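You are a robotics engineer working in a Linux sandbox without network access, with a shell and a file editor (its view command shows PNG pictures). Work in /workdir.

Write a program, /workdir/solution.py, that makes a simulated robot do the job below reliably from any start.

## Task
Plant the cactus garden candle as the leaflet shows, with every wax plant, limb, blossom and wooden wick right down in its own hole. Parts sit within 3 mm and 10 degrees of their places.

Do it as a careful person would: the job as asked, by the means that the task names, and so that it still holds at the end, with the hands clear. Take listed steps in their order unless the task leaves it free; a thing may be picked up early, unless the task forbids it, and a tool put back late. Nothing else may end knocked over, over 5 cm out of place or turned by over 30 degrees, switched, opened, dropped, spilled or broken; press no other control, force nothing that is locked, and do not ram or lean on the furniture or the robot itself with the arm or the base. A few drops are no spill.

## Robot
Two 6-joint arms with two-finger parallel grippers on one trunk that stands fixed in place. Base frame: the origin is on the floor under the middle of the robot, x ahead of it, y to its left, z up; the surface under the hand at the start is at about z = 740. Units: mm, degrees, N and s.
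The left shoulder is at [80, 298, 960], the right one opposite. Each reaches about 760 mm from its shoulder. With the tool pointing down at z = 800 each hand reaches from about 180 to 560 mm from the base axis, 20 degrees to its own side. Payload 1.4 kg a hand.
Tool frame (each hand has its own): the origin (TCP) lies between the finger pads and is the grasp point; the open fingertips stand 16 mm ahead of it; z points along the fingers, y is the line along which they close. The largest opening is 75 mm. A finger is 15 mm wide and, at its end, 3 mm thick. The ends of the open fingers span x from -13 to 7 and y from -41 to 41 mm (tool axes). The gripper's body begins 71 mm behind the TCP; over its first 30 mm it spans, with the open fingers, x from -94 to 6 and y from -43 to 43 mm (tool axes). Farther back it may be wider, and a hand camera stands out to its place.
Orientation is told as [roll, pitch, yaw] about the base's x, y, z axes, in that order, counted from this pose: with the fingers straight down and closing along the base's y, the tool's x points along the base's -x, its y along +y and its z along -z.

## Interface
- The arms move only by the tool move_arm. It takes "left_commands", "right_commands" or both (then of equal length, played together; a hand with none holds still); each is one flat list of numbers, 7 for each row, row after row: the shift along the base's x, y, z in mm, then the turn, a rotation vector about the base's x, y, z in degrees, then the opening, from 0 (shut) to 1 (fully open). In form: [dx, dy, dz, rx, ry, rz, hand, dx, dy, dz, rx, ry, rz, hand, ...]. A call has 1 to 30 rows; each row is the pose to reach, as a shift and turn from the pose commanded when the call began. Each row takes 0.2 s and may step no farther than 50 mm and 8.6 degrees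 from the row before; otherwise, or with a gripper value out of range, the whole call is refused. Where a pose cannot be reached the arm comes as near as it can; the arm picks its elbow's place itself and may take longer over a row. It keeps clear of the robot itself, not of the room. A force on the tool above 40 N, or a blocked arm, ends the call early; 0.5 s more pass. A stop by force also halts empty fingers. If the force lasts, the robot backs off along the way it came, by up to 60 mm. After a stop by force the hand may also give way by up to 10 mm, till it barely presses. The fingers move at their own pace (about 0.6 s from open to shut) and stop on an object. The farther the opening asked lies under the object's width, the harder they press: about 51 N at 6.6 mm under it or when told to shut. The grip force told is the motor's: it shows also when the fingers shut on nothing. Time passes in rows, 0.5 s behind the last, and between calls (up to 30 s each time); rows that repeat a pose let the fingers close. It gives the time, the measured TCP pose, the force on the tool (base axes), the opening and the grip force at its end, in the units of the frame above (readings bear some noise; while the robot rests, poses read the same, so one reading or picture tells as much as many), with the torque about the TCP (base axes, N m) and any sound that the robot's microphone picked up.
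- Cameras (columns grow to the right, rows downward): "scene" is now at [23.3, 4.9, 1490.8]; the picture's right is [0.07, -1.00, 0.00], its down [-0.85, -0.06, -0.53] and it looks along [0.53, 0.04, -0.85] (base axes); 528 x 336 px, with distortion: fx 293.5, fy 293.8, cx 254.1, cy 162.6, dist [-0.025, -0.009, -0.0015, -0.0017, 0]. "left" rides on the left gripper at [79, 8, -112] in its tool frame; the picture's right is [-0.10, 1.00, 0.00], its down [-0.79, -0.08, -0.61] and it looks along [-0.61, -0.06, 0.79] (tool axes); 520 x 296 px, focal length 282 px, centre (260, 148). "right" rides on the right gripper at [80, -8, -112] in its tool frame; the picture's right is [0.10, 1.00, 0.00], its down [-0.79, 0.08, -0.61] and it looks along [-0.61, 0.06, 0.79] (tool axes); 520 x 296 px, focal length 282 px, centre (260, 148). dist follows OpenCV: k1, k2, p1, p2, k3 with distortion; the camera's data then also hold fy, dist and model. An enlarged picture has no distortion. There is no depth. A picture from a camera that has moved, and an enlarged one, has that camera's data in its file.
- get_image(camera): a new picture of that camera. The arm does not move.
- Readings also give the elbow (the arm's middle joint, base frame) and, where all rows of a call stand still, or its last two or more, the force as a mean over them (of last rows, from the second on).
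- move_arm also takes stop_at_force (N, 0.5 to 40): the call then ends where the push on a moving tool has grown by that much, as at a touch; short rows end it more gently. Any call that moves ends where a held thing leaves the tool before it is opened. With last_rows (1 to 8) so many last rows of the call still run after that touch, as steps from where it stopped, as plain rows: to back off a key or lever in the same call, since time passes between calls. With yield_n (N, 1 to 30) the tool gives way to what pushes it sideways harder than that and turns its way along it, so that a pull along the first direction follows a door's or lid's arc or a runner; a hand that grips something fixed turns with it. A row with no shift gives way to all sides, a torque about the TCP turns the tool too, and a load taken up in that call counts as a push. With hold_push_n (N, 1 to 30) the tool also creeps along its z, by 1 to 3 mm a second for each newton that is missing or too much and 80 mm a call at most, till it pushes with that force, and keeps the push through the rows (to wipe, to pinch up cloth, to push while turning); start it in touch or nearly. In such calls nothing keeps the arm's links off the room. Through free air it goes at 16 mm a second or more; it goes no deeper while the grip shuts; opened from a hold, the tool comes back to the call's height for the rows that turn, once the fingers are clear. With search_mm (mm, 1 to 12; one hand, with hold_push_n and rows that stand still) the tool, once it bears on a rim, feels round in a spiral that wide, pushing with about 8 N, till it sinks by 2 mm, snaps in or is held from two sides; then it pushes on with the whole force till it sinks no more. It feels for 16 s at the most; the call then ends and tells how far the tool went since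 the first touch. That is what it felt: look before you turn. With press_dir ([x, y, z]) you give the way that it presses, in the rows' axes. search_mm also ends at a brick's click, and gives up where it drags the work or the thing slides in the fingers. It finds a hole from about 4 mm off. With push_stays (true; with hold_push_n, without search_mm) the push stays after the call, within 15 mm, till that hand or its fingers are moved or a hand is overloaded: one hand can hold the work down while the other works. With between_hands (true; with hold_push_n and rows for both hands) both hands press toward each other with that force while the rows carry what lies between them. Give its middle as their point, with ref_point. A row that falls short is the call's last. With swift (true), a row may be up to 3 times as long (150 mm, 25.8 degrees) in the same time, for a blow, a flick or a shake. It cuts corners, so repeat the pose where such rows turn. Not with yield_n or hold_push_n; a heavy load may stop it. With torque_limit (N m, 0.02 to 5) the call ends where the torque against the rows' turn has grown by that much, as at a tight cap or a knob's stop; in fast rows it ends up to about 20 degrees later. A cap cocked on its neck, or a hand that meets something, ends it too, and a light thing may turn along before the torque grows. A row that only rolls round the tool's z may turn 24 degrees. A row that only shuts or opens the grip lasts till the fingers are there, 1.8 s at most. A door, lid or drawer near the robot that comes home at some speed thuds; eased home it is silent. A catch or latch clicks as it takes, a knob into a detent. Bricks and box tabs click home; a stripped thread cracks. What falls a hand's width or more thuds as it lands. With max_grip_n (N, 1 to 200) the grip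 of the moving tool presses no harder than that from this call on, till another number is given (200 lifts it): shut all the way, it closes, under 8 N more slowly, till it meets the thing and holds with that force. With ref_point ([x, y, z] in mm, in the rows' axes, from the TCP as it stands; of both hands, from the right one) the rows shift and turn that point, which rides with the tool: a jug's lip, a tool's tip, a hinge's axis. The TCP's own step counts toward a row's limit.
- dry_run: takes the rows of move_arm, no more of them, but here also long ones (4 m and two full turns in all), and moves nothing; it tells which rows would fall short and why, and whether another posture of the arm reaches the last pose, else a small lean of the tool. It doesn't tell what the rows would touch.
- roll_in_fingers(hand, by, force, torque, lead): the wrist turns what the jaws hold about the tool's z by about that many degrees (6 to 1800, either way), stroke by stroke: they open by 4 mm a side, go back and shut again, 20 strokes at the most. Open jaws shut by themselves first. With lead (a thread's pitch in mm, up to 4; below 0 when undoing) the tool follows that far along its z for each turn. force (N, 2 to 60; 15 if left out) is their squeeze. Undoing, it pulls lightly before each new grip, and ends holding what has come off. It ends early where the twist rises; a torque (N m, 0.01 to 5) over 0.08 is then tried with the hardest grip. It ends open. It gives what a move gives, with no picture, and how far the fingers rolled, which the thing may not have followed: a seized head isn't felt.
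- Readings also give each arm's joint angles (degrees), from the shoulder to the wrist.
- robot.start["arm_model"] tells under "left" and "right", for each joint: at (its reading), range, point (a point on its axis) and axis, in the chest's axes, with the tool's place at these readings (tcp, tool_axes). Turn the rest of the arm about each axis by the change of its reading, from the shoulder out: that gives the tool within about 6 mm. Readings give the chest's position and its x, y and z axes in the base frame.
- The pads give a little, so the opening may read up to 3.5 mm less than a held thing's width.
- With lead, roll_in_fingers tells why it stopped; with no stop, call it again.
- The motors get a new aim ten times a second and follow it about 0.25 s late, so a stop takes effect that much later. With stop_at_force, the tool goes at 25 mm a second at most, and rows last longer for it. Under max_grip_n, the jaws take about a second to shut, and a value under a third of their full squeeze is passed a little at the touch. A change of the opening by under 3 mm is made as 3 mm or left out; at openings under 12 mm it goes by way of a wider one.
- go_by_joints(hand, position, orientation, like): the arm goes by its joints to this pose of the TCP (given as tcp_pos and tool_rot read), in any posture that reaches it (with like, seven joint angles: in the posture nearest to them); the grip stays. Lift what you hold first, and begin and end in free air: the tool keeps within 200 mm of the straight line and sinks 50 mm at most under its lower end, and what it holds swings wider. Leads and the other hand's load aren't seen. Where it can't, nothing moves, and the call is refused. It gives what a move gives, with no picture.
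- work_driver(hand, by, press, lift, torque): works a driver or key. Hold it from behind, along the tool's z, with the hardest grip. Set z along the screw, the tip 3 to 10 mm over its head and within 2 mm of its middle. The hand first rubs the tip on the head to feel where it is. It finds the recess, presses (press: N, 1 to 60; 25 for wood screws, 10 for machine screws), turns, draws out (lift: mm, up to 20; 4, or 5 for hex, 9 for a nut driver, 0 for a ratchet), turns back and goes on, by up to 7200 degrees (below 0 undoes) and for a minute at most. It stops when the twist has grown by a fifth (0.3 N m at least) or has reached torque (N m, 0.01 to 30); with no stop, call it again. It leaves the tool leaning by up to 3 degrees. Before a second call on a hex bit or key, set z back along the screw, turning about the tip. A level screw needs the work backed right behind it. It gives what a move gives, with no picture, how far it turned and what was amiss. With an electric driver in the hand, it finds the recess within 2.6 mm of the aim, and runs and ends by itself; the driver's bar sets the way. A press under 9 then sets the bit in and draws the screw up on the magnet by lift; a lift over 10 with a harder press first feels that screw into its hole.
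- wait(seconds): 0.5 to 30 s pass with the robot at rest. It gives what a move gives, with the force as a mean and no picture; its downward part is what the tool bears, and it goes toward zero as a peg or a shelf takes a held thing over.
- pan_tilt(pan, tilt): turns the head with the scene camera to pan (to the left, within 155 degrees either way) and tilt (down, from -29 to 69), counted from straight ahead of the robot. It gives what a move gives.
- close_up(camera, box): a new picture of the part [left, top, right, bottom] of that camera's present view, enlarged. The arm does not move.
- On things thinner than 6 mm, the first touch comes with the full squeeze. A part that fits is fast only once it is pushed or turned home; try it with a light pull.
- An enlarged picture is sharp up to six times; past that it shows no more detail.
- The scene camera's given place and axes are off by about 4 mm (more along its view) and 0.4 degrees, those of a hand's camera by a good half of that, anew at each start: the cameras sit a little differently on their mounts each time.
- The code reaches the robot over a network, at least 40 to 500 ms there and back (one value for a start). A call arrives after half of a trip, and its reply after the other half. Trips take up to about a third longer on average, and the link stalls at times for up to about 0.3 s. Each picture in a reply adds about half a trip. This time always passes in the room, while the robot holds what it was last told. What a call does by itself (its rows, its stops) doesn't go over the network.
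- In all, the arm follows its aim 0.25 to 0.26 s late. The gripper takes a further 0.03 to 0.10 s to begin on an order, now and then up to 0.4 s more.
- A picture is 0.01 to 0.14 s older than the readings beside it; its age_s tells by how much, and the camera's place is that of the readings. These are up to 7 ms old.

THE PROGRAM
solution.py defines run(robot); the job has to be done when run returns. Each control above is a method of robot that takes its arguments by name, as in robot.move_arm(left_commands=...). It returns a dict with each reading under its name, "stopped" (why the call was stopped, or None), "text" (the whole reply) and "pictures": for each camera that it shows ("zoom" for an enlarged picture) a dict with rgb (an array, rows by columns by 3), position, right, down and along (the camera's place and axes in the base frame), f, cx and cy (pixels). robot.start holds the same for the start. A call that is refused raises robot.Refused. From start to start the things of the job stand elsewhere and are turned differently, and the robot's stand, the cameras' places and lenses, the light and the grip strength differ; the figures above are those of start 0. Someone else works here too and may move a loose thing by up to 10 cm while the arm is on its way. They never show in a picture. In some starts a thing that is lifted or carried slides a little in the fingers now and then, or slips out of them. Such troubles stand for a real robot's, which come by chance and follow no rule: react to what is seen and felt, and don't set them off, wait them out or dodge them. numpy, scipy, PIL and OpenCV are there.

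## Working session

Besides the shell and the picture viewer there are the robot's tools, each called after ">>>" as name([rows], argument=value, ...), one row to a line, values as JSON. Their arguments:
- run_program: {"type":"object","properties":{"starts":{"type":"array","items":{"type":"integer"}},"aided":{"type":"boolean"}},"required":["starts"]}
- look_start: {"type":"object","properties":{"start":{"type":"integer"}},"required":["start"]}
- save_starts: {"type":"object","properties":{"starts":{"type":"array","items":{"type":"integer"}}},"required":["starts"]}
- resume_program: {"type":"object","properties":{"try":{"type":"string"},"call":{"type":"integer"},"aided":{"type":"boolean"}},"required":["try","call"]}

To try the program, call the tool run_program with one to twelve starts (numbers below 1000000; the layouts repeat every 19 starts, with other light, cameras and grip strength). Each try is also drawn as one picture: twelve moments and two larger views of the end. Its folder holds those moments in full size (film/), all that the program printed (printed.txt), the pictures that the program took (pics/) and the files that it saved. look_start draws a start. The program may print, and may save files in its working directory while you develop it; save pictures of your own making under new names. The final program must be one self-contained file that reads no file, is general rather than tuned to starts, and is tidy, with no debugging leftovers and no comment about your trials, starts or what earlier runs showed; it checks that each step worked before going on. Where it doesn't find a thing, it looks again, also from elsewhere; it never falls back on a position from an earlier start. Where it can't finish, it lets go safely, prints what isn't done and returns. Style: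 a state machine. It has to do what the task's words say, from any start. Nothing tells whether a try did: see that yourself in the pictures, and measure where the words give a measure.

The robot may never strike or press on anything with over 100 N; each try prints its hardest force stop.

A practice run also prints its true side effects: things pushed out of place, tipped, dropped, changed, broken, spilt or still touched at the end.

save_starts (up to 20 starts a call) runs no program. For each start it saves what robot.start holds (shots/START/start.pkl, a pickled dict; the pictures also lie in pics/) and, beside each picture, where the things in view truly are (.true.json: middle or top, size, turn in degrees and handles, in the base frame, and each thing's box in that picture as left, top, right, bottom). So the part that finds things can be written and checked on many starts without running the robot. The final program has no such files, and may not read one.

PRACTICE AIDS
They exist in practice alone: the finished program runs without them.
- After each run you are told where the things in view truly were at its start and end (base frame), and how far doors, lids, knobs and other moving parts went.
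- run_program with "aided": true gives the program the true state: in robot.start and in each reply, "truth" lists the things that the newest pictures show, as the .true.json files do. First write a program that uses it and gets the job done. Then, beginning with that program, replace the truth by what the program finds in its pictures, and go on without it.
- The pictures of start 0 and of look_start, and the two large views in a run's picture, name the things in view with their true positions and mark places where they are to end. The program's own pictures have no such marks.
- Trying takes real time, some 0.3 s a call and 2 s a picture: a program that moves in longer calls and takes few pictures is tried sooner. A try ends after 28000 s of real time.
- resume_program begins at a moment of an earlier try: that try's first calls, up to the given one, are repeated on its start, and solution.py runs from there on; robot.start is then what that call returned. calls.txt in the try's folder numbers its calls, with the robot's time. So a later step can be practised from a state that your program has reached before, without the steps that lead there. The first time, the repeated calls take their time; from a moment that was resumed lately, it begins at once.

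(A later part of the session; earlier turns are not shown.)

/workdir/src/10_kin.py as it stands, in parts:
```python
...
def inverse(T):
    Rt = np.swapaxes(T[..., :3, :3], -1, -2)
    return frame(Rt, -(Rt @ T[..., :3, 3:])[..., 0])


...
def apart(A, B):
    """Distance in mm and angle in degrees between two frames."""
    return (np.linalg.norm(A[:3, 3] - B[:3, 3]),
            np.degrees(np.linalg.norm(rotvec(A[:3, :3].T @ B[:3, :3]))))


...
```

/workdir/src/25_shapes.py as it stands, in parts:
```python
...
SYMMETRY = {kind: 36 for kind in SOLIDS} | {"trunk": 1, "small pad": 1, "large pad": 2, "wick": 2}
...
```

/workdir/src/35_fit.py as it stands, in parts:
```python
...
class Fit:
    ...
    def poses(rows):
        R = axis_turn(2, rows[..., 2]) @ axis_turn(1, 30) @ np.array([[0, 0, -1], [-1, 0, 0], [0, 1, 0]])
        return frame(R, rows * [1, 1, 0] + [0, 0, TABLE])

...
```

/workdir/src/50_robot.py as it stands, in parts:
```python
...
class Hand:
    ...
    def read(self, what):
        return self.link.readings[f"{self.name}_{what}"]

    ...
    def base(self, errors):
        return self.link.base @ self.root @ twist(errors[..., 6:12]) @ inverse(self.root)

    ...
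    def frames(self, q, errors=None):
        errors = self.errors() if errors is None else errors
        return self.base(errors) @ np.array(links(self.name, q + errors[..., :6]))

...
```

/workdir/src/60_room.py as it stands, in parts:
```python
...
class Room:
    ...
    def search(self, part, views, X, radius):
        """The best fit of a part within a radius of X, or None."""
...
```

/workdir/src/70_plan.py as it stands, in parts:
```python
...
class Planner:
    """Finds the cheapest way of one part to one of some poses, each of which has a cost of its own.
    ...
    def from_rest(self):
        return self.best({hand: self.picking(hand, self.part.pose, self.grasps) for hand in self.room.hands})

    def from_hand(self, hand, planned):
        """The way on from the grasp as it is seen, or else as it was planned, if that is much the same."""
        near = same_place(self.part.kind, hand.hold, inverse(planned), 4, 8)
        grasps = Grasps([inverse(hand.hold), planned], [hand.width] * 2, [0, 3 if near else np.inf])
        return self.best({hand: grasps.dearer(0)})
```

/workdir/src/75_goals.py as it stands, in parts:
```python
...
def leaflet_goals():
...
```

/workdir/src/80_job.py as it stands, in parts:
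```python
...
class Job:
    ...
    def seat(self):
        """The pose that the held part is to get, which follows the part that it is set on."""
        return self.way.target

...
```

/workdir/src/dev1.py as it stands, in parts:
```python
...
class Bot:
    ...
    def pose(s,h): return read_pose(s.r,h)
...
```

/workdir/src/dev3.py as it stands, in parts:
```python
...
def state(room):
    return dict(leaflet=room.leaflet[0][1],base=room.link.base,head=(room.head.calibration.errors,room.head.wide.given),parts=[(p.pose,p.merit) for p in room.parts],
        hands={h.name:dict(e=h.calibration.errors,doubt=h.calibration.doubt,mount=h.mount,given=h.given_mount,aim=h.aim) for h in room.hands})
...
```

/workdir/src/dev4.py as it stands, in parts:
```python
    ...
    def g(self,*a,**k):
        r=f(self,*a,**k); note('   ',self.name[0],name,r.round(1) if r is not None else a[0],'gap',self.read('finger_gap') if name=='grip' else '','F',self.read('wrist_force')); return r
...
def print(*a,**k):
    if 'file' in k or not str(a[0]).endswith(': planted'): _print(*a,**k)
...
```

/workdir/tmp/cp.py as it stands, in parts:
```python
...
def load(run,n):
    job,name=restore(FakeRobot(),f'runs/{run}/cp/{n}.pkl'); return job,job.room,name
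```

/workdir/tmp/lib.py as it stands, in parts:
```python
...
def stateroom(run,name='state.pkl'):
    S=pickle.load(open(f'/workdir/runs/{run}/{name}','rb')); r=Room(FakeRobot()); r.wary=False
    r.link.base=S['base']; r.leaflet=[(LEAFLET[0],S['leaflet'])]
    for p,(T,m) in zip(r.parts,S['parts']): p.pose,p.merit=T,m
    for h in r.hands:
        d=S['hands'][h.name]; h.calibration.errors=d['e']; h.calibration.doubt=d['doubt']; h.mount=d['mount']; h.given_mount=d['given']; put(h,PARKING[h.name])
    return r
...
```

View /workdir/runs/030_start9/film.png

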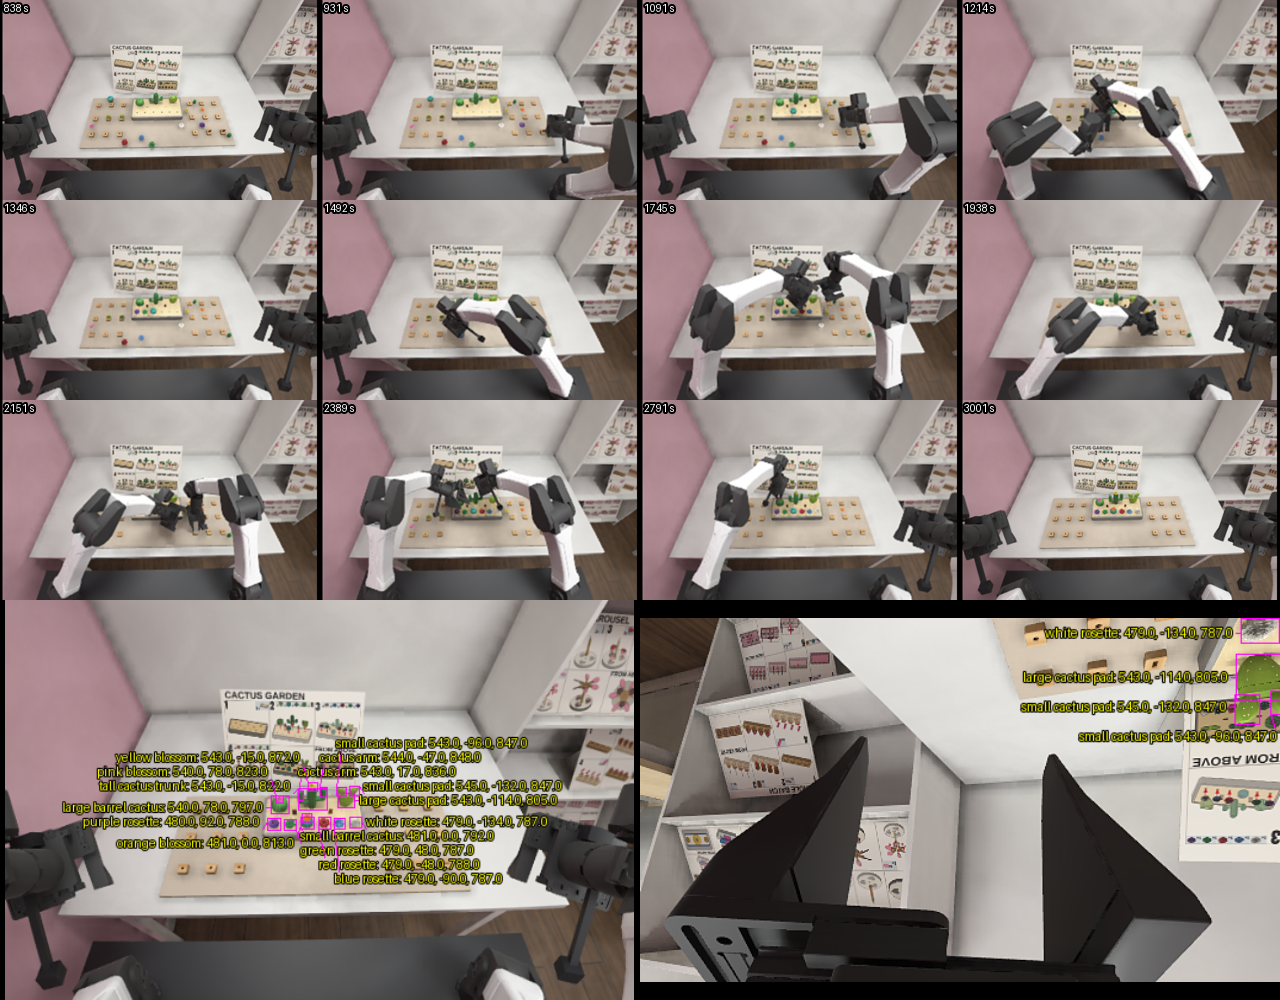

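```bash
cd /workdir && grep -v "creep\|^take_stock\|^choose\|^plan_on\|closed" runs/030_start9/trace.txt | sed 's/ F \[.*//; s/agree //; s/clash //; s/spill //; s/moved //; s/cpu[0-9]* //' | cut -c1-175; ls runs/030_start9/film
```

```text
pick @1225 t1946 white pale rosette right cost 1.4 lean 0 w 31 at [-150. -200.  763.] tilt 0
   refit#0 white pale rosette True 0.82 0.00 0.00 [0.9 0.4 0.8] [ 2.  -2.8 -0.8] r(0.4)[0.1 0.2] s(1.0)[ 0.7 -0.1]
check_hold @1235 t1968 
   refit#1 white pale rosette True 0.46 0.00 0.00 [ 1.  -0.3  1.4] [-0.8 -4.8 -0.6] r(0.4)[-0. -0.] s(1.0)[ 0.2 -0.1]
line_up @1238 t1968 cost 3.2 lean 8 to [ -34. -114.  783.]
   refit#2 white pale rosette True 0.31 0.00 0.02 [-0.3  0.6 -1.2] [1.2 0.6 2.3] l(2.0)[-0.5  4.2] r(0.4)[-0.   0.3] s(1.0)[0.1 0.1] l(0.4)[-0.2  0. ] l(0.4)[-0.2 -0. ]
insert @1260 t2002 
    press 1.5 0 part at [ 0.8 -0.3  0.5]
    press 0.5 0 part at [ 0.5 -0.1  0.8]
   refit#3 white pale rosette True 0.26 0.00 0.00 [-1.3  0.3  1.9] [-1.7 -1.2 -0.7] l(2.3)[-0.6  2.7] r(0.4)[-0.1  0.1] s(1.0)[-0.1  0.5]
release @1270 t2020 
   refit#4 white pale rosette True 0.81 0.00 0.05 [ 1.7 -0.4  1.6] [ -7.  -13.1   1.5] l(2.3)[ 0.4 -3.2] r(0.4)[-0.   0.1] s(1.0)[0.  0.2]
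pick @1284 t2042 white pale rosette right cost 2.6 lean 15 w 31 at [ -32. -114.  785.] tilt 15
   refit#5 white pale rosette True 0.52 0.00 0.01 [-0.3 -1.4  0.2] [-3.9  0.9  2.7] r(0.4)[-0.1 -0. ] s(1.0)[-0.2 -0.3]
check_hold @1295 t2068 
   refit#6 white pale rosette True 0.44 0.00 0.03 [ 1.5 -1.   0.8] [ 0.2  1.9 -0.8] r(0.4)[-0.1  0. ]
line_up @1298 t2068 cost 0.8 lean 4 to [ -34. -114.  783.]
   refit#7 white pale rosette True 0.33 0.00 0.00 [-5.8  0.   6.5] [ 7.5  6.4 -0. ] l(0.4)[-0.6 -1. ] r(2.0)[-2.7 -2.7] l(0.4)[-1.   0.9]
insert @1313 t2089 
    press 1.5 0 part at [ 0.6 -1.4 15.2]
    press 2.5 3 part at [ 1.2 -1.8 15.2]
    press 4 4.5 part at [ 1.4 -2.  15. ]
    press 5 6 part at [ 1.4 -1.4 14.4]
    press 0.5 0 part at [ 2.2 -2.7 16.5]
   refit#8 white pale rosette True 0.39 0.00 0.00 [-0.1 -0.4 -1. ] [-3.9  0.8  0.3] l(0.4)[ 0. -0.] r(2.0)[-0.2 -0.3]
   TROUBLE it has not gone into its hole
recover @1323 t2123 
check_hold @1324 t2127 
   refit#9 white pale rosette True 0.39 0.00 0.01 [ 0.7  2.5 -0. ] [12.7 -0.1 -2.3] l(0.4)[0.3 0.2] r(2.0)[ 1.4 -0.2] s(1.0)[ 2.1 -1.6]
line_up @1328 t2127 cost 6.8 lean 15 to [-150. -200.  763.]
   refit#10 white pale rosette True 0.31 0.00 0.00 [ 0.9 -1.5 -4.4] [-2.3  6.4  2.3] l(0.4)[0. 0.] r(0.4)[-0.1 -0. ] s(1.0)[0.2 0.3] l(0.4)[ 0.  -0.1]
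insert @1343 t2151 
    press 1.5 0 part at [1.6 0.2 8.2]
    press 2.5 3 part at [1.1 0.5 8. ]
    press 4 4.5 part at [0.5 0.8 7.7]
    press 5 6 part at [0.2 0.6 7.6]
    press 0.5 0 part at [-0.6  0.4  8.5]
   refit#11 white pale rosette True 0.37 0.00 0.00 [-0.1  0.  -2.3] [ 0.6  4.6 -1. ] l(0.4)[ 0.  -0.1] r(0.4)[ 0.  -0.1] s(1.0)[ 0.  -0.1]
   TROUBLE it has not gone into its hole
recover @1355 t2187 
check_hold @1356 t2192 
   refit#12 white pale rosette True 0.51 0.00 0.00 [-3.3  1.2  3.9] [ 3.2  8.1 -1.5] l(0.4)[-0.2  0.1] r(0.4)[-0.1  0.1] s(1.0)[ 0.3 -0.8]
line_up @1360 t2192 cost 1.4 lean 10 to [ -34. -114.  783.]
   refit#13 white pale rosette True 0.43 0.00 0.01 [-0.4 -2.4 -0.4] [-5.   4.1  0.9] l(0.4)[-0.   0.2] r(2.0)[-0.   1.7] s(1.0)[ 0.3 -1.1] l(0.4)[-0.2 -0.1]
insert @1374 t2213 
    press 1.5 0 part at [-0.5  0.1  0.9]
    press 0.5 0 part at [-0.7 -0.2  1.2]
   refit#14 white pale rosette True 0.34 0.00 0.00 [ 0.3  1.2 -0. ] [ 1.3 -1.2 -0.2] r(2.0)[-0.  -0.8] s(1.0)[-0.3 -0.2]
release @1382 t2231 
   refit#15 white pale rosette True 0.77 0.00 0.00 [-1.1  0.5  1.9] [2.1 1.2 0.7] l(2.0)[0.6 0.1] r(2.0)[0.2 0.4] s(1.0)[-0.1  0. ]
pick @1396 t2252 green arm right cost 1.4 lean 45 w 17 at [  45. -230.  757.] tilt 0
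   refit#16 green arm True 0.64 0.00 0.00 [0.5 0.2 0.1] [ 0.4 -1.7  1.7] r(2.0)[0.7 1.3] s(1.0)[0.3 0.2]
check_hold @1406 t2276 
   refit#17 green arm True 0.39 0.00 0.00 [0.8 0.3 0.5] [-1.4  0.1  1. ] r(2.0)[0.2 0.3]
line_up @1409 t2276 cost 1.8 lean 44 to [ 30.  37. 824.]
   refit#18 green trunk True 0.63 0.00 0.01 [ 0.3 -0.2  0. ] [-0.1  0.2 -0.4] l(2.0)[0.3 2.2] r(2.0)[-1.1  1.9]
   refit#19 green trunk True 0.55 0.00 0.00 [ 0.2 -0.2 -0.1] [-0.4 -0.2 -0.7] l(0.4)[-0.1  0.2] r(0.4)[ 0. -0.] l(2.0)[-0.   0.2]
   refit#20 green arm True 0.21 0.00 0.00 [-2.5  0.9  0.4] [-0.5 -0.4  1.1] l(0.3)[-0.1  0. ] r(0.3)[-0.  0.] l(0.4)[-0.1  0. ]
insert @1420 t2292 
    press 1.5 0 part at [-0.7  2.5  0.7]
    press 0.5 0 part at [-0.1  2.8  0.6]
   refit#21 green arm False 0.03 0.00 0.00 [ 0.7  0.1 -0.1] [-0.9 -1.  -0.1] l(2.0)[0.3 0.2] r(2.0)[ 0.4 -0.4]
   refit#22 green arm True 0.05 0.00 0.00 [ 0.3  0.2 -0.1] [-0.3 -1.3 -0.1] l(2.0)[-0.3  0.6] r(2.0)[ 0.3 -0.3]
release @1435 t2316 
   refit#23 green arm True 0.38 0.00 0.00 [-1.   1.2  0.7] [0.7 0.2 0.1] l(2.0)[ 0.5 -0.1] r(2.0)[0.6 0.2]
pick @1448 t2338 green arm right cost 0.5 lean 38 w 17 at [-175. -372.  757.] tilt 0
   refit#24 green arm True 0.84 0.00 0.00 [ 1.3 -0.8  0.3] [-0.8 -1.1 -0.9] r(0.4)[-0.   0.1]
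check_hold @1458 t2363 
   refit#25 green arm True 0.33 0.00 0.00 [0.2 0.4 0.9] [-0.6  0.4  0. ] r(0.4)[0.1 0. ]
line_up @1460 t2363 cost 0.0 lean 36 to [ 30. -27. 836.]
   refit#26 green trunk True 0.61 0.00 0.00 [ 0.4  0.4 -0.1] [ 0.2 -0.2 -0.2] l(0.4)[0.4 0.3] r(2.0)[1.3 1.5]
   refit#27 green trunk True 0.62 0.00 0.00 [ 0.2  0.2 -0.1] [ 0.3 -0.2  0.4] l(0.3)[0. 0.] r(0.4)[-0.1 -0.1] l(0.4)[0. 0.]
   refit#28 green arm True 0.34 0.00 0.00 [-1.9 -1.4  1.3] [-1.   0.8 -0.2] l(0.3)[-0.   0.1] r(0.3)[ 0.  -0.1] l(0.3)[-0. -0.]
insert @1470 t2376 
    press 1.5 0 part at [ 1.2 -0.6  0.9]
    press 0.5 0 part at [ 1.  -0.9  1.3]
   refit#29 green arm True 0.07 0.00 0.00 [-0.2  0.1 -0.1] [ 0.1 -0.1 -0. ] l(0.4)[-0. -0.] r(2.0)[ 0.1 -0.2]
release @1478 t2393 
   refit#30 green arm True 0.21 0.00 0.00 [-0.   1.3  0.6] [4.1 3.3 4. ] l(0.4)[0.1 0.1] r(2.0)[1.3 1.6] s(1.0)[ 0.6 -0.1]
pick @1492 t2412 lime small pad left cost 5.3 lean 0 w 10 at [-55. 275. 763.] tilt 0
   refit#31 lime small pad True 0.61 0.00 0.00 [ 0.4  0.7 -0.1] [ 1.5 -1.9  1.7] l(0.4)[ 0. -0.] s(1.0)[0.1 0.5]
check_hold @1502 t2439 
   refit#32 lime small pad True 0.23 0.00 0.00 [-0.1 -0.7  0.7] [-4.3  0.  -0.3] l(0.4)[-0.  0.]
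line_up @1504 t2439 cost 5.0 lean 3 to [-55. 275. 763.]
   refit#33 lime small pad True 0.31 0.00 0.00 [ 0.1 -0.2  0.7] [-3.   1.   1.4] l(0.4)[ 0.4 -0.3] r(0.4)[ 0.2 -0. ] r(0.4)[-0.4 -0.2] s(0.4)[-0.2 -0.2]
insert @1519 t2463 
    press 1.5 0 part at [-0.3 -0.1  3.6]
    press 2.5 3 part at [-0.2  0.2 -0.1]
    press 0.5 0 part at [-0.2 -0.   0.2]
   refit#34 lime small pad True 0.15 0.00 0.00 [ 0.5 -1.3  0.7] [-0.6  1.8  4.4] l(0.4)[-0. -0.] r(0.4)[-0.1 -0.1] s(1.0)[-0.3 -0.4]
release @1530 t2489 
   refit#35 lime small pad True 0.85 0.00 0.00 [-0.1  0.  -0.1] [-1.2  2.9  2.7] l(0.4)[-0.2  0. ] r(0.4)[ 0.2 -0. ] s(1.0)[0.1 0.1]
pick @1545 t2511 lime small pad left cost 1.1 lean 40 w 24 at [-55. 275. 763.] tilt 0
   refit#36 lime small pad True 0.76 0.00 0.00 [ 1.   0.6 -0.5] [-0.1 -0.9 -2. ] l(0.4)[ 0.1 -0.1]
check_hold @1556 t2539 
   refit#37 lime small pad True 0.49 0.00 0.00 [ 0.6 -0.5 -1.6] [-1.7 -0.3 -1.3] l(0.4)[ 0.1 -0. ]
line_up @1559 t2539 cost 0.2 lean 38 to [ 30. -82. 836.]
   refit#38 lime large pad True 0.67 0.01 0.00 [ 0.4  0.  -0.1] [-0.5 -0.5  2.2] l(2.0)[0.2 3.3] r(2.0)[-0.8  0.3] s(1.0)[-0.1  0.4]
   refit#39 lime large pad True 0.66 0.02 0.00 [ 0.5 -0.  -0.1] [-0.1 -0.8 -0.1] l(0.4)[-0. -0.] r(0.5)[-0.1  0. ] s(0.5)[ 0.1 -0.1] r(2.0)[-0.1  0. ]
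   refit#40 lime small pad True 0.10 0.00 0.00 [-4.8  0.6  1.2] [-0.   6.3 -3.7] l(0.3)[ 0.1 -0.1] r(0.3)[-0.   0.1] s(0.3)[0. 0.] r(0.4)[0.  0.1]
insert @1571 t2554 
    press 1.5 0 part at [ 0.2 -0.9 -2. ]
    press 0.5 0 part at [-0.8 -0.6 -1.8]
   refit#41 lime small pad True 0.09 0.00 0.00 [ 1.7  0.1 -0.4] [ 0.5 -1.6  0. ] l(2.0)[-0.2 -0.2] r(2.0)[0.2 0.2]
release @1578 t2569 
   refit#42 lime small pad True 0.48 0.00 0.00 [ 2.  -0.2 -1.1] [ 1.5 -2.9 -5.1] l(2.0)[-0.7 -1. ] r(2.0)[0.3 0.2]
pick @1591 t2590 lime small pad right cost 1.2 lean 32 w 24 at [-55. 200. 763.] tilt 1
   refit#43 lime small pad True 0.77 0.00 0.00 [ 0.7  0.1 -0.9] [-0.9 -0.  -1.6] l(0.7)[-0.2  0. ] r(0.4)[ 0.  -0.2]
check_hold @1602 t2616 
   refit#44 lime small pad True 0.37 0.00 0.00 [ 0.6 -0.5  2.5] [ 0.4 -1.5  1.2] l(0.6)[-0.4  0.1] r(0.4)[ 0.2 -0. ]
line_up @1605 t2616 cost 0.1 lean 33 to [  30. -106.  836.]
   refit#45 lime large pad True 0.65 0.00 0.00 [-0.3 -0.1 -0.2] [ 0.5  1.  -0.9] l(0.4)[-0.8  0.2] r(2.0)[0.2 0.9] s(1.0)[-0.3  0.4]
   refit#46 lime large pad True 0.64 0.00 0.00 [-0.3  0.1 -0.2] [-0.   0.6 -0.2] l(0.3)[-0.2  0.1] r(0.4)[-0.  0.] s(0.5)[-0. -0.] l(0.4)[-0.6  0.2]
   refit#47 lime small pad True 0.24 0.00 0.01 [-0.9 -0.3  0.7] [1.2 1.1 0. ] l(0.3)[0.1 0.2] r(0.3)[ 0.1 -0.3] s(0.3)[0.1 0. ] l(0.3)[ 0.1 -0. ]
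insert @1621 t2638 
    press 1.5 0 part at [1.3 0.6 0.7]
    press 0.5 0 part at [0.9 0.8 1. ]
   refit#48 lime small pad True 0.08 0.00 0.00 [ 0.2 -0.8 -0.9] [-0.3  3.1  0.4] l(0.4)[ 0.1 -0.1] r(2.0)[1.5 0. ] s(1.0)[0.3 0.4]
release @1630 t2654 
   refit#49 lime small pad True 0.44 0.00 0.00 [ 0.2 -1.6 -0.2] [-1.6  1.2  6.2] l(0.4)[-0.   0.1] r(2.0)[-2.1  0.1] s(1.0)[-0.   0.2]
pick @1644 t2676 yellow blossom right cost 1.0 lean 38 w 22 at [ -14. -176.  757.] tilt 0
   refit#50 yellow blossom True 0.80 0.00 0.00 [1.5 1.5 0.1] [ 0.4 -1.5  0.7] r(0.4)[0.1 0.1]
check_hold @1654 t2702 
   refit#51 yellow blossom True 0.49 0.00 0.00 [ 0.1  0.3 -0.7] [-2.1  2.6  1. ] r(2.0)[ 0.3 -0.2]
line_up @1657 t2702 cost 0.6 lean 39 to [ 31.   5. 870.]
   refit#52 green trunk True 0.46 0.00 0.00 [-0.   0.   0.1] [ 0.1 -0.1  2. ] l(2.0)[-0.8  1.1] r(2.0)[1.6 2.5]
   refit#53 green trunk True 0.54 0.00 0.00 [-0.2 -0.1  0. ] [-0.1  0.2 -0. ] l(0.9)[-0.   0.1] r(0.7)[-0.1 -0.1] l(2.0)[-0.2 -1.4]
   refit#54 yellow blossom True 0.14 0.00 0.00 [-2.2 -2.6  0.9] [-3.8  2.9 -0.4] l(0.6)[-0.1  0.2] r(0.4)[-0.1 -0.2] l(0.4)[-0.   0.1]
insert @1671 t2722 
    press 1.5 0 part at [ 0.7 -0.4 -1.2]
    press 0.5 0 part at [ 1.1  0.3 -0.9]
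   refit#55 yellow blossom True 0.05 0.00 0.00 [-0.   0.2 -0.1] [-0.  0. -0.] l(2.0)[-0.1  0.2] r(2.0)[ 0.1 -0.3]
release @1679 t2737 
   refit#56 yellow blossom True 0.59 0.00 0.00 [ 0.6 -0.3 -0.9] [-3.6  1.5 -0.3] l(2.0)[-0.7  0.1] r(0.4)[ 0.  -0.1]
pick @1692 t2757 pink blossom left cost 1.7 lean 15 w 22 at [-102.  359.  757.] tilt 0
   refit#57 pink blossom True 0.72 0.00 0.00 [0.  0.3 0.3] [-1.1 -0.4  0.4] l(0.4)[0.  0.1] s(1.0)[-0.1  0.2]
check_hold @1703 t2782 
   refit#58 pink blossom True 0.47 0.00 0.00 [-0.9  0.3  0.8] [ 1.9  1.3 -0.7] l(2.0)[0.  0.1] s(1.0)[-0.  0.]
line_up @1706 t2782 cost 1.4 lean 16 to [ 26.  98. 821.]
   refit#59 green large barrel True 0.69 0.00 0.00 [ 0.2 -0.1 -0. ] [ 0.2  0.7 -0.2] l(2.0)[-0.5  3.1] r(2.0)[2.3 0.5] s(1.0)[-0.1 -0.6]
   refit#60 green large barrel True 0.64 0.00 0.00 [ 0.1  0.  -0.1] [ 0.2 -0.   0.1] l(0.4)[ 0.  -0.2] r(0.4)[0.1 0. ] s(0.4)[-0. -0.] r(2.0)[-1.6  1.2]
   refit#61 pink blossom True 0.26 0.00 0.00 [ 0.1 -0.1  0.4] [-0.1  1.6  0.3] l(0.3)[ 0.  -0.3] r(0.3)[-0.1  0.3] s(0.3)[0. 0.] r(0.4)[-0. -0.]
insert @1720 t2804 
    press 1.5 0 part at [-0.4  0.3  0. ]
    press 0.5 0 part at [-0.   0.9  0. ]
   refit#62 pink blossom True 0.14 0.00 0.00 [0. 0. 0.] [-0.2 -0.3 -0. ] l(2.0)[-0.2 -0.2] s(1.0)[-0.  -0.1]
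release @1727 t2816 
   refit#63 pink blossom True 0.56 0.00 0.00 [ 0.1 -0.1 -0.3] [-1.2  0.9  0.8] l(2.0)[ 0.2 -0.2] r(2.0)[ 0.4 -0.1] s(1.0)[ 0.  -0.1]
pick @1741 t2838 orange blossom right cost 1.7 lean 15 w 22 at [  -8. -269.  757.] tilt 0
   refit#64 orange blossom True 0.59 0.00 0.00 [0.6 0.4 0.1] [-0.5  0.7  0.4] r(0.4)[-0.  0.] s(1.0)[-0.2 -0. ]
check_hold @1751 t2861 
   refit#65 orange blossom True 0.34 0.00 0.00 [-1.5 -0.1  0.3] [-0.9  0.7  0.4] r(2.0)[ 0.3 -0.2] s(1.0)[0.1 0. ]
line_up @1754 t2861 cost 0.9 lean 16 to [-32.  20. 811.]
   refit#66 teal small barrel True 0.67 0.00 0.00 [-0.1  0.1  0. ] [-0.2 -0.1  0.1] l(2.0)[-1.2 -1.7] r(2.0)[0.7 3.2]
   refit#67 teal small barrel True 0.68 0.00 0.00 [-0.  0. -0.] [-0.1  0.1  0.2] l(0.4)[-0.  0.] r(0.4)[-0.  -0.1] l(2.0)[0.4 0.6]
   refit#68 orange blossom True 0.16 0.00 0.00 [ 0.7 -0.8  1.1] [ 1.3 -2.7  0.6] l(0.3)[-0.   0.3] r(0.3)[ 0.1 -0.2] l(0.4)[-0.1  0. ]
insert @1768 t2882 
   TROUBLE the right arm does not reach there
recover @1768 t2882 
check_hold @1769 t2887 
   refit#69 orange blossom True 0.34 0.00 0.00 [-0.3 -0.7  0.5] [ 0.1 -0.9  0.3] l(2.0)[ 0.  -0.3] r(0.4)[0.1 0. ]
line_up @1773 t2887 cost 3.6 lean 16 to [-32.  20. 811.]
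   refit#70 teal small barrel True 0.67 0.00 0.00 [0.2 0.1 0. ] [-0.5  0.3  0.1] l(2.0)[-0.2  0.4] r(2.0)[1.4 1.8] s(1.0)[ 0.2 -1.4]
   refit#71 teal small barrel True 0.68 0.00 0.00 [ 0.1 -0.  -0. ] [-0.2 -0.   0.3] l(0.4)[-0.   0.1] r(0.4)[-0.  -0.1] s(0.4)[ 0.  -0.1] l(2.0)[-1.3  1.1]
   refit#72 orange blossom True 0.10 0.00 0.00 [ 1.8  1.2 -1.2] [-0.3 -1.2  0.8] l(0.3)[ 0.1 -0. ] r(0.3)[-0.  -0.3] s(0.3)[0. 0.] l(0.4)[0.4 0.2]
insert @1785 t2902 
    press 1.5 0 part at [1.3 1.  7.3]
    press 2.5 3 part at [0.9 2.  7.7]
    press 4 4.5 part at [1.3 2.  6.6]
    press 5 6 part at [2.2 1.4 6.8]
    press 0.5 0 part at [-0.  -0.2  7.5]
   refit#73 orange blossom True 0.13 0.00 0.00 [-0.8  0.  -0.2] [-0.3  1.7  0. ] l(2.0)[0.8 0.5] r(0.4)[ 0.1 -0. ]
   TROUBLE it has not gone into its hole
recover @1795 t2935 
check_hold @1796 t2940 
   refit#74 orange blossom True 0.17 0.00 0.00 [-0.4 -0.   0.2] [-0.4  1.5  0.1] l(2.0)[-0.1 -0.4] r(2.0)[0.  0.4]
line_up @1799 t2940 cost 1.6 lean 17 to [-32.  21. 811.]
   refit#75 teal small barrel True 0.54 0.01 0.00 [ 0.1 -0.1 -0. ] [0.2 0.3 0.3] l(2.0)[-1.4  1.7] r(2.0)[-0.7  2. ] s(1.0)[ 0.6 -0.2]
   refit#76 teal small barrel True 0.61 0.00 0.00 [ 0.  0. -0.] [-0.1  0.1  0.3] l(0.4)[-0.   0.1] r(0.4)[ 0.  -0.1] s(0.7)[ 0.1 -0. ] l(2.0)[-0.   0.2]
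   refit#77 orange blossom True 0.09 0.00 0.00 [ 0.   0.1 -1.4] [0.2 2.9 2.6] l(0.3)[-0.1 -0. ] r(0.3)[-0.   0.1] s(0.6)[-0.  -0.2] l(0.3)[-0.1 -0. ]
insert @1813 t2957 
    press 1.5 0 part at [-1.2  0.2 -2. ]
    press 0.5 0 part at [-0.9  0.4 -1.8]
   refit#78 orange blossom True 0.10 0.00 0.00 [ 0.1 -0.2  0.4] [-0.1 -1.   0.1] l(2.0)[0.  0.2] r(2.0)[-0.1 -0.1] s(1.0)[-0.  -0.1]
release @1823 t2978 
   refit#79 orange blossom True 0.38 0.00 0.00 [-0.5  0.  -0.6] [1.9 1.9 0.8] l(2.0)[0.6 0. ] r(2.0)[ 0.7 -1.6] s(1.0)[ 0.1 -0.1]
finish @1837 t2999 
00_838s.png
01_931s.png
02_1091s.png
03_1214s.png
04_1346s.png
05_1492s.png
06_1745s.png
07_1938s.png
08_2151s.png
09_2389s.png
10_2791s.png
11_3001s.png
```

```bash
cd /workdir && export OMP_NUM_THREADS=1 && python tmp/f.py 030_start9 4 - 4 7 10 11
```

```text
(no output)
```

View /workdir/tmp/o.png

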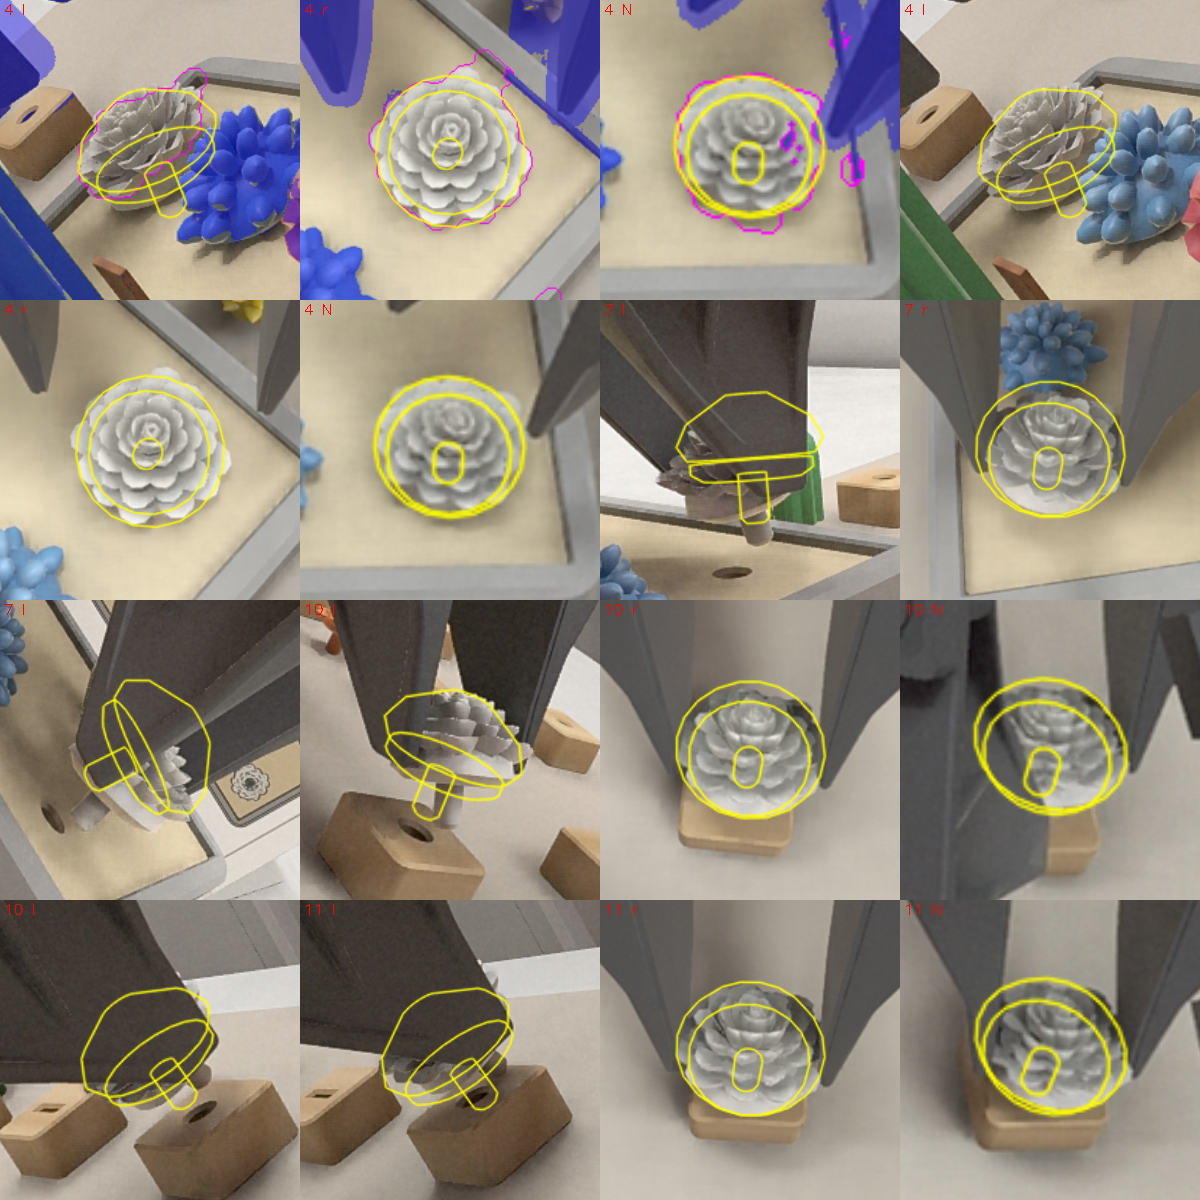

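```bash
cd /workdir && export OMP_NUM_THREADS=1 && python tmp/f.py 030_start9 72 77 40
```

```text
(no output)
```

View /workdir/tmp/o.png

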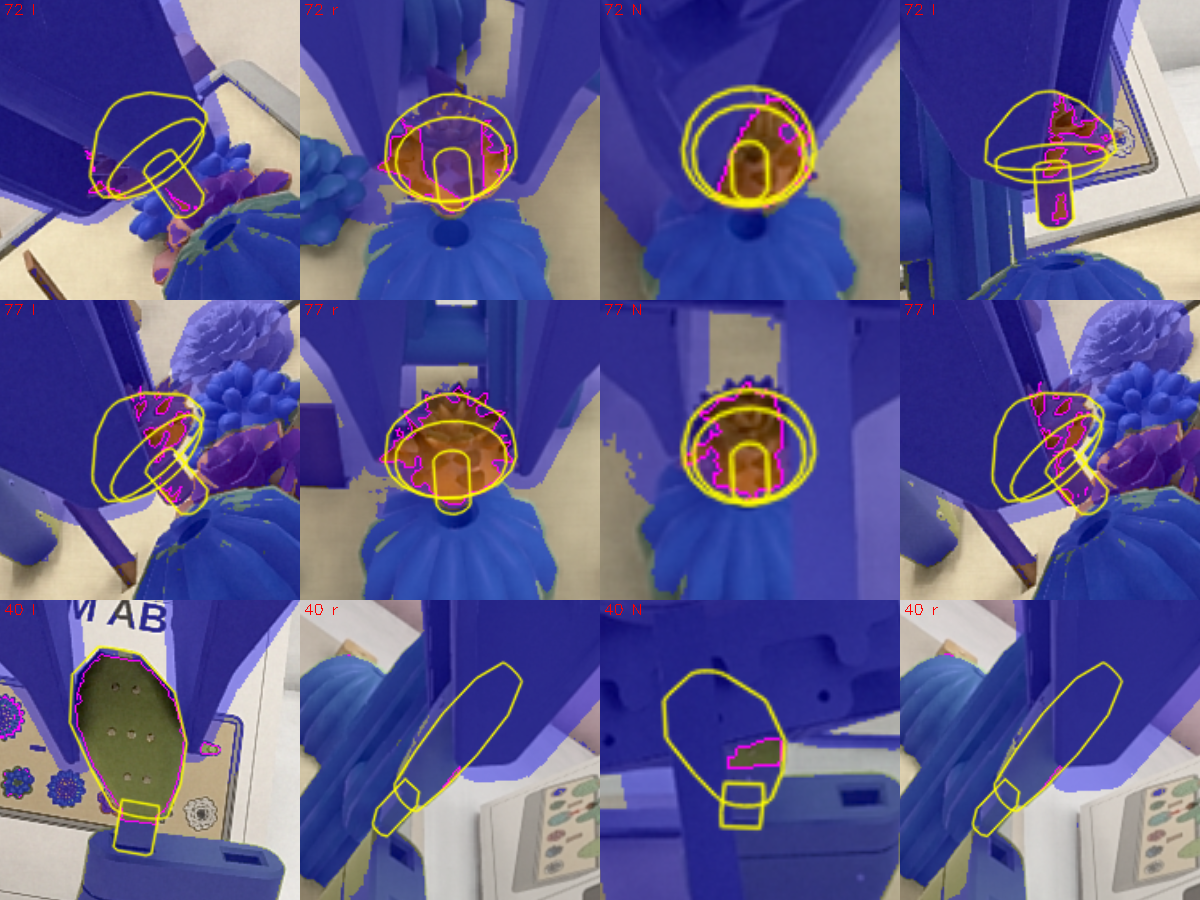

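```bash
cd /workdir && export OMP_NUM_THREADS=1 && python - <<'EOF'
import pickle,glob
s=pickle.load(open(glob.glob('/workdir/shots/*/start.pkl')[0],'rb'))
for j in s['arm_model']['left']['joints'] if 'joints' in s['arm_model']['left'] else s['arm_model']['left']: print(j)
EOF
grep -c . runs/030_start9/calls.txt; sed -n '1,3p;1500,1504p' runs/030_start9/calls.txt | cut -c1-200
```

```text
at
range
point
axis
slides
tcp
tool_axes
1837
1 2.7 s move_arm
2 5.2 s move_arm
3 6.8 s pan_tilt
1500 2433.9 s move_arm
1501 2435.6 s move_arm
1502 2438.8 s move_arm
1503 2439.1 s get_image
1504 2439.7 s close_up
```

```bash
cd /workdir && export OMP_NUM_THREADS=1 && python - <<'EOF'
import pickle,glob
s=pickle.load(open(glob.glob('/workdir/shots/*/start.pkl')[0],'rb'))
print(s['arm_model']['left']['range'],s['arm_model']['left']['at'])
EOF
cat > tmp/p1.py <<'EOF'
exec(open('tmp/lib.py').read())
def runof(k): return sorted(glob.glob(f'runs/02[234]_start{k}/state.pkl'))[-1].split('/')[1]
def lean(T): return np.degrees(np.arccos(-T[2,2]))
def simulate(k,only=None):
    room=stateroom(runof(k)); goals=leaflet_goals(); out=[]
    for goal in goals:
        t=time.process_time(); cands=[p for p in room.parts if str(p)==goal.name and all(g.part is not p for g in goals)]; kind=cands[0].kind; P=goal.poses(kind)[0][0]
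        if only and not re.search(only,goal.name): part=cands[0]; part.pose=P; goal.part=part; continue
        ways=[(Planner(room,p,goal.poses(kind),0).from_rest(),p) for p in cands]
        way,part=min(ways,key=lambda e:e[0].cost); txt='%.1f '%way.cost; cost=way.cost
        for n in range(6):
            if way.hand is None: txt+='FAIL'; cost=99; break
            h=way.hand
            if h.part is None: txt+='%s%.0f/w%.0f'%(h.name[0].upper(),lean(part.pose@way.grasp),way.width)
            if way.target is not None:
                h.part=None; part.pose=way.target; txt+='>%.0f'%lean(part.pose@way.grasp)
                if apart(part.pose,P)[0]<3:
                    if SYMMETRY[part.kind]==2 and apart(part.pose,P)[1]>90: txt+=' flipped'
                    break
                txt+=' seat(%d,%d) '%tuple(part.pose[:2,3]); way=Planner(room,part,goal.poses(kind),0).from_rest()
            else:
                h.part=None; o=h.other; o.part=part; o.hold=inverse(way.next_grasp); o.width=way.next_width; part.pose=h.frames(way.meeting)[-1]@inverse(way.grasp)
                txt+=' PASS w%.0f'%o.width; way=Planner(room,part,goal.poses(kind),0).from_hand(o,way.next_grasp)
        for h in room.hands: h.part=None
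        part.pose=P; goal.part=part
        if cost>LIMIT: out.append(f"{goal.name.split(' ',1)[1] if 'ros' not in goal.name and 'bloss' not in goal.name else goal.name.split()[0]}: {txt} [{time.process_time()-t:.0f}s]")
    print(k,int(room.link.base[0,3]),'; '.join(out),flush=True)
LIMIT=8
if __name__=='__main__':
    for k in sys.argv[2:]: simulate(int(k),sys.argv[1])
EOF
```

```text
[[-148.0, 173.0], [-88.0, 118.0], [0.0, 0.0], [2.0, 175.0], [-88.0, 88.0], [2.0, 178.0], [-118.0, 118.0]] [-35.45, 4.44, 0.0, 100.88, 74.17, 90.67, -35.32]
```

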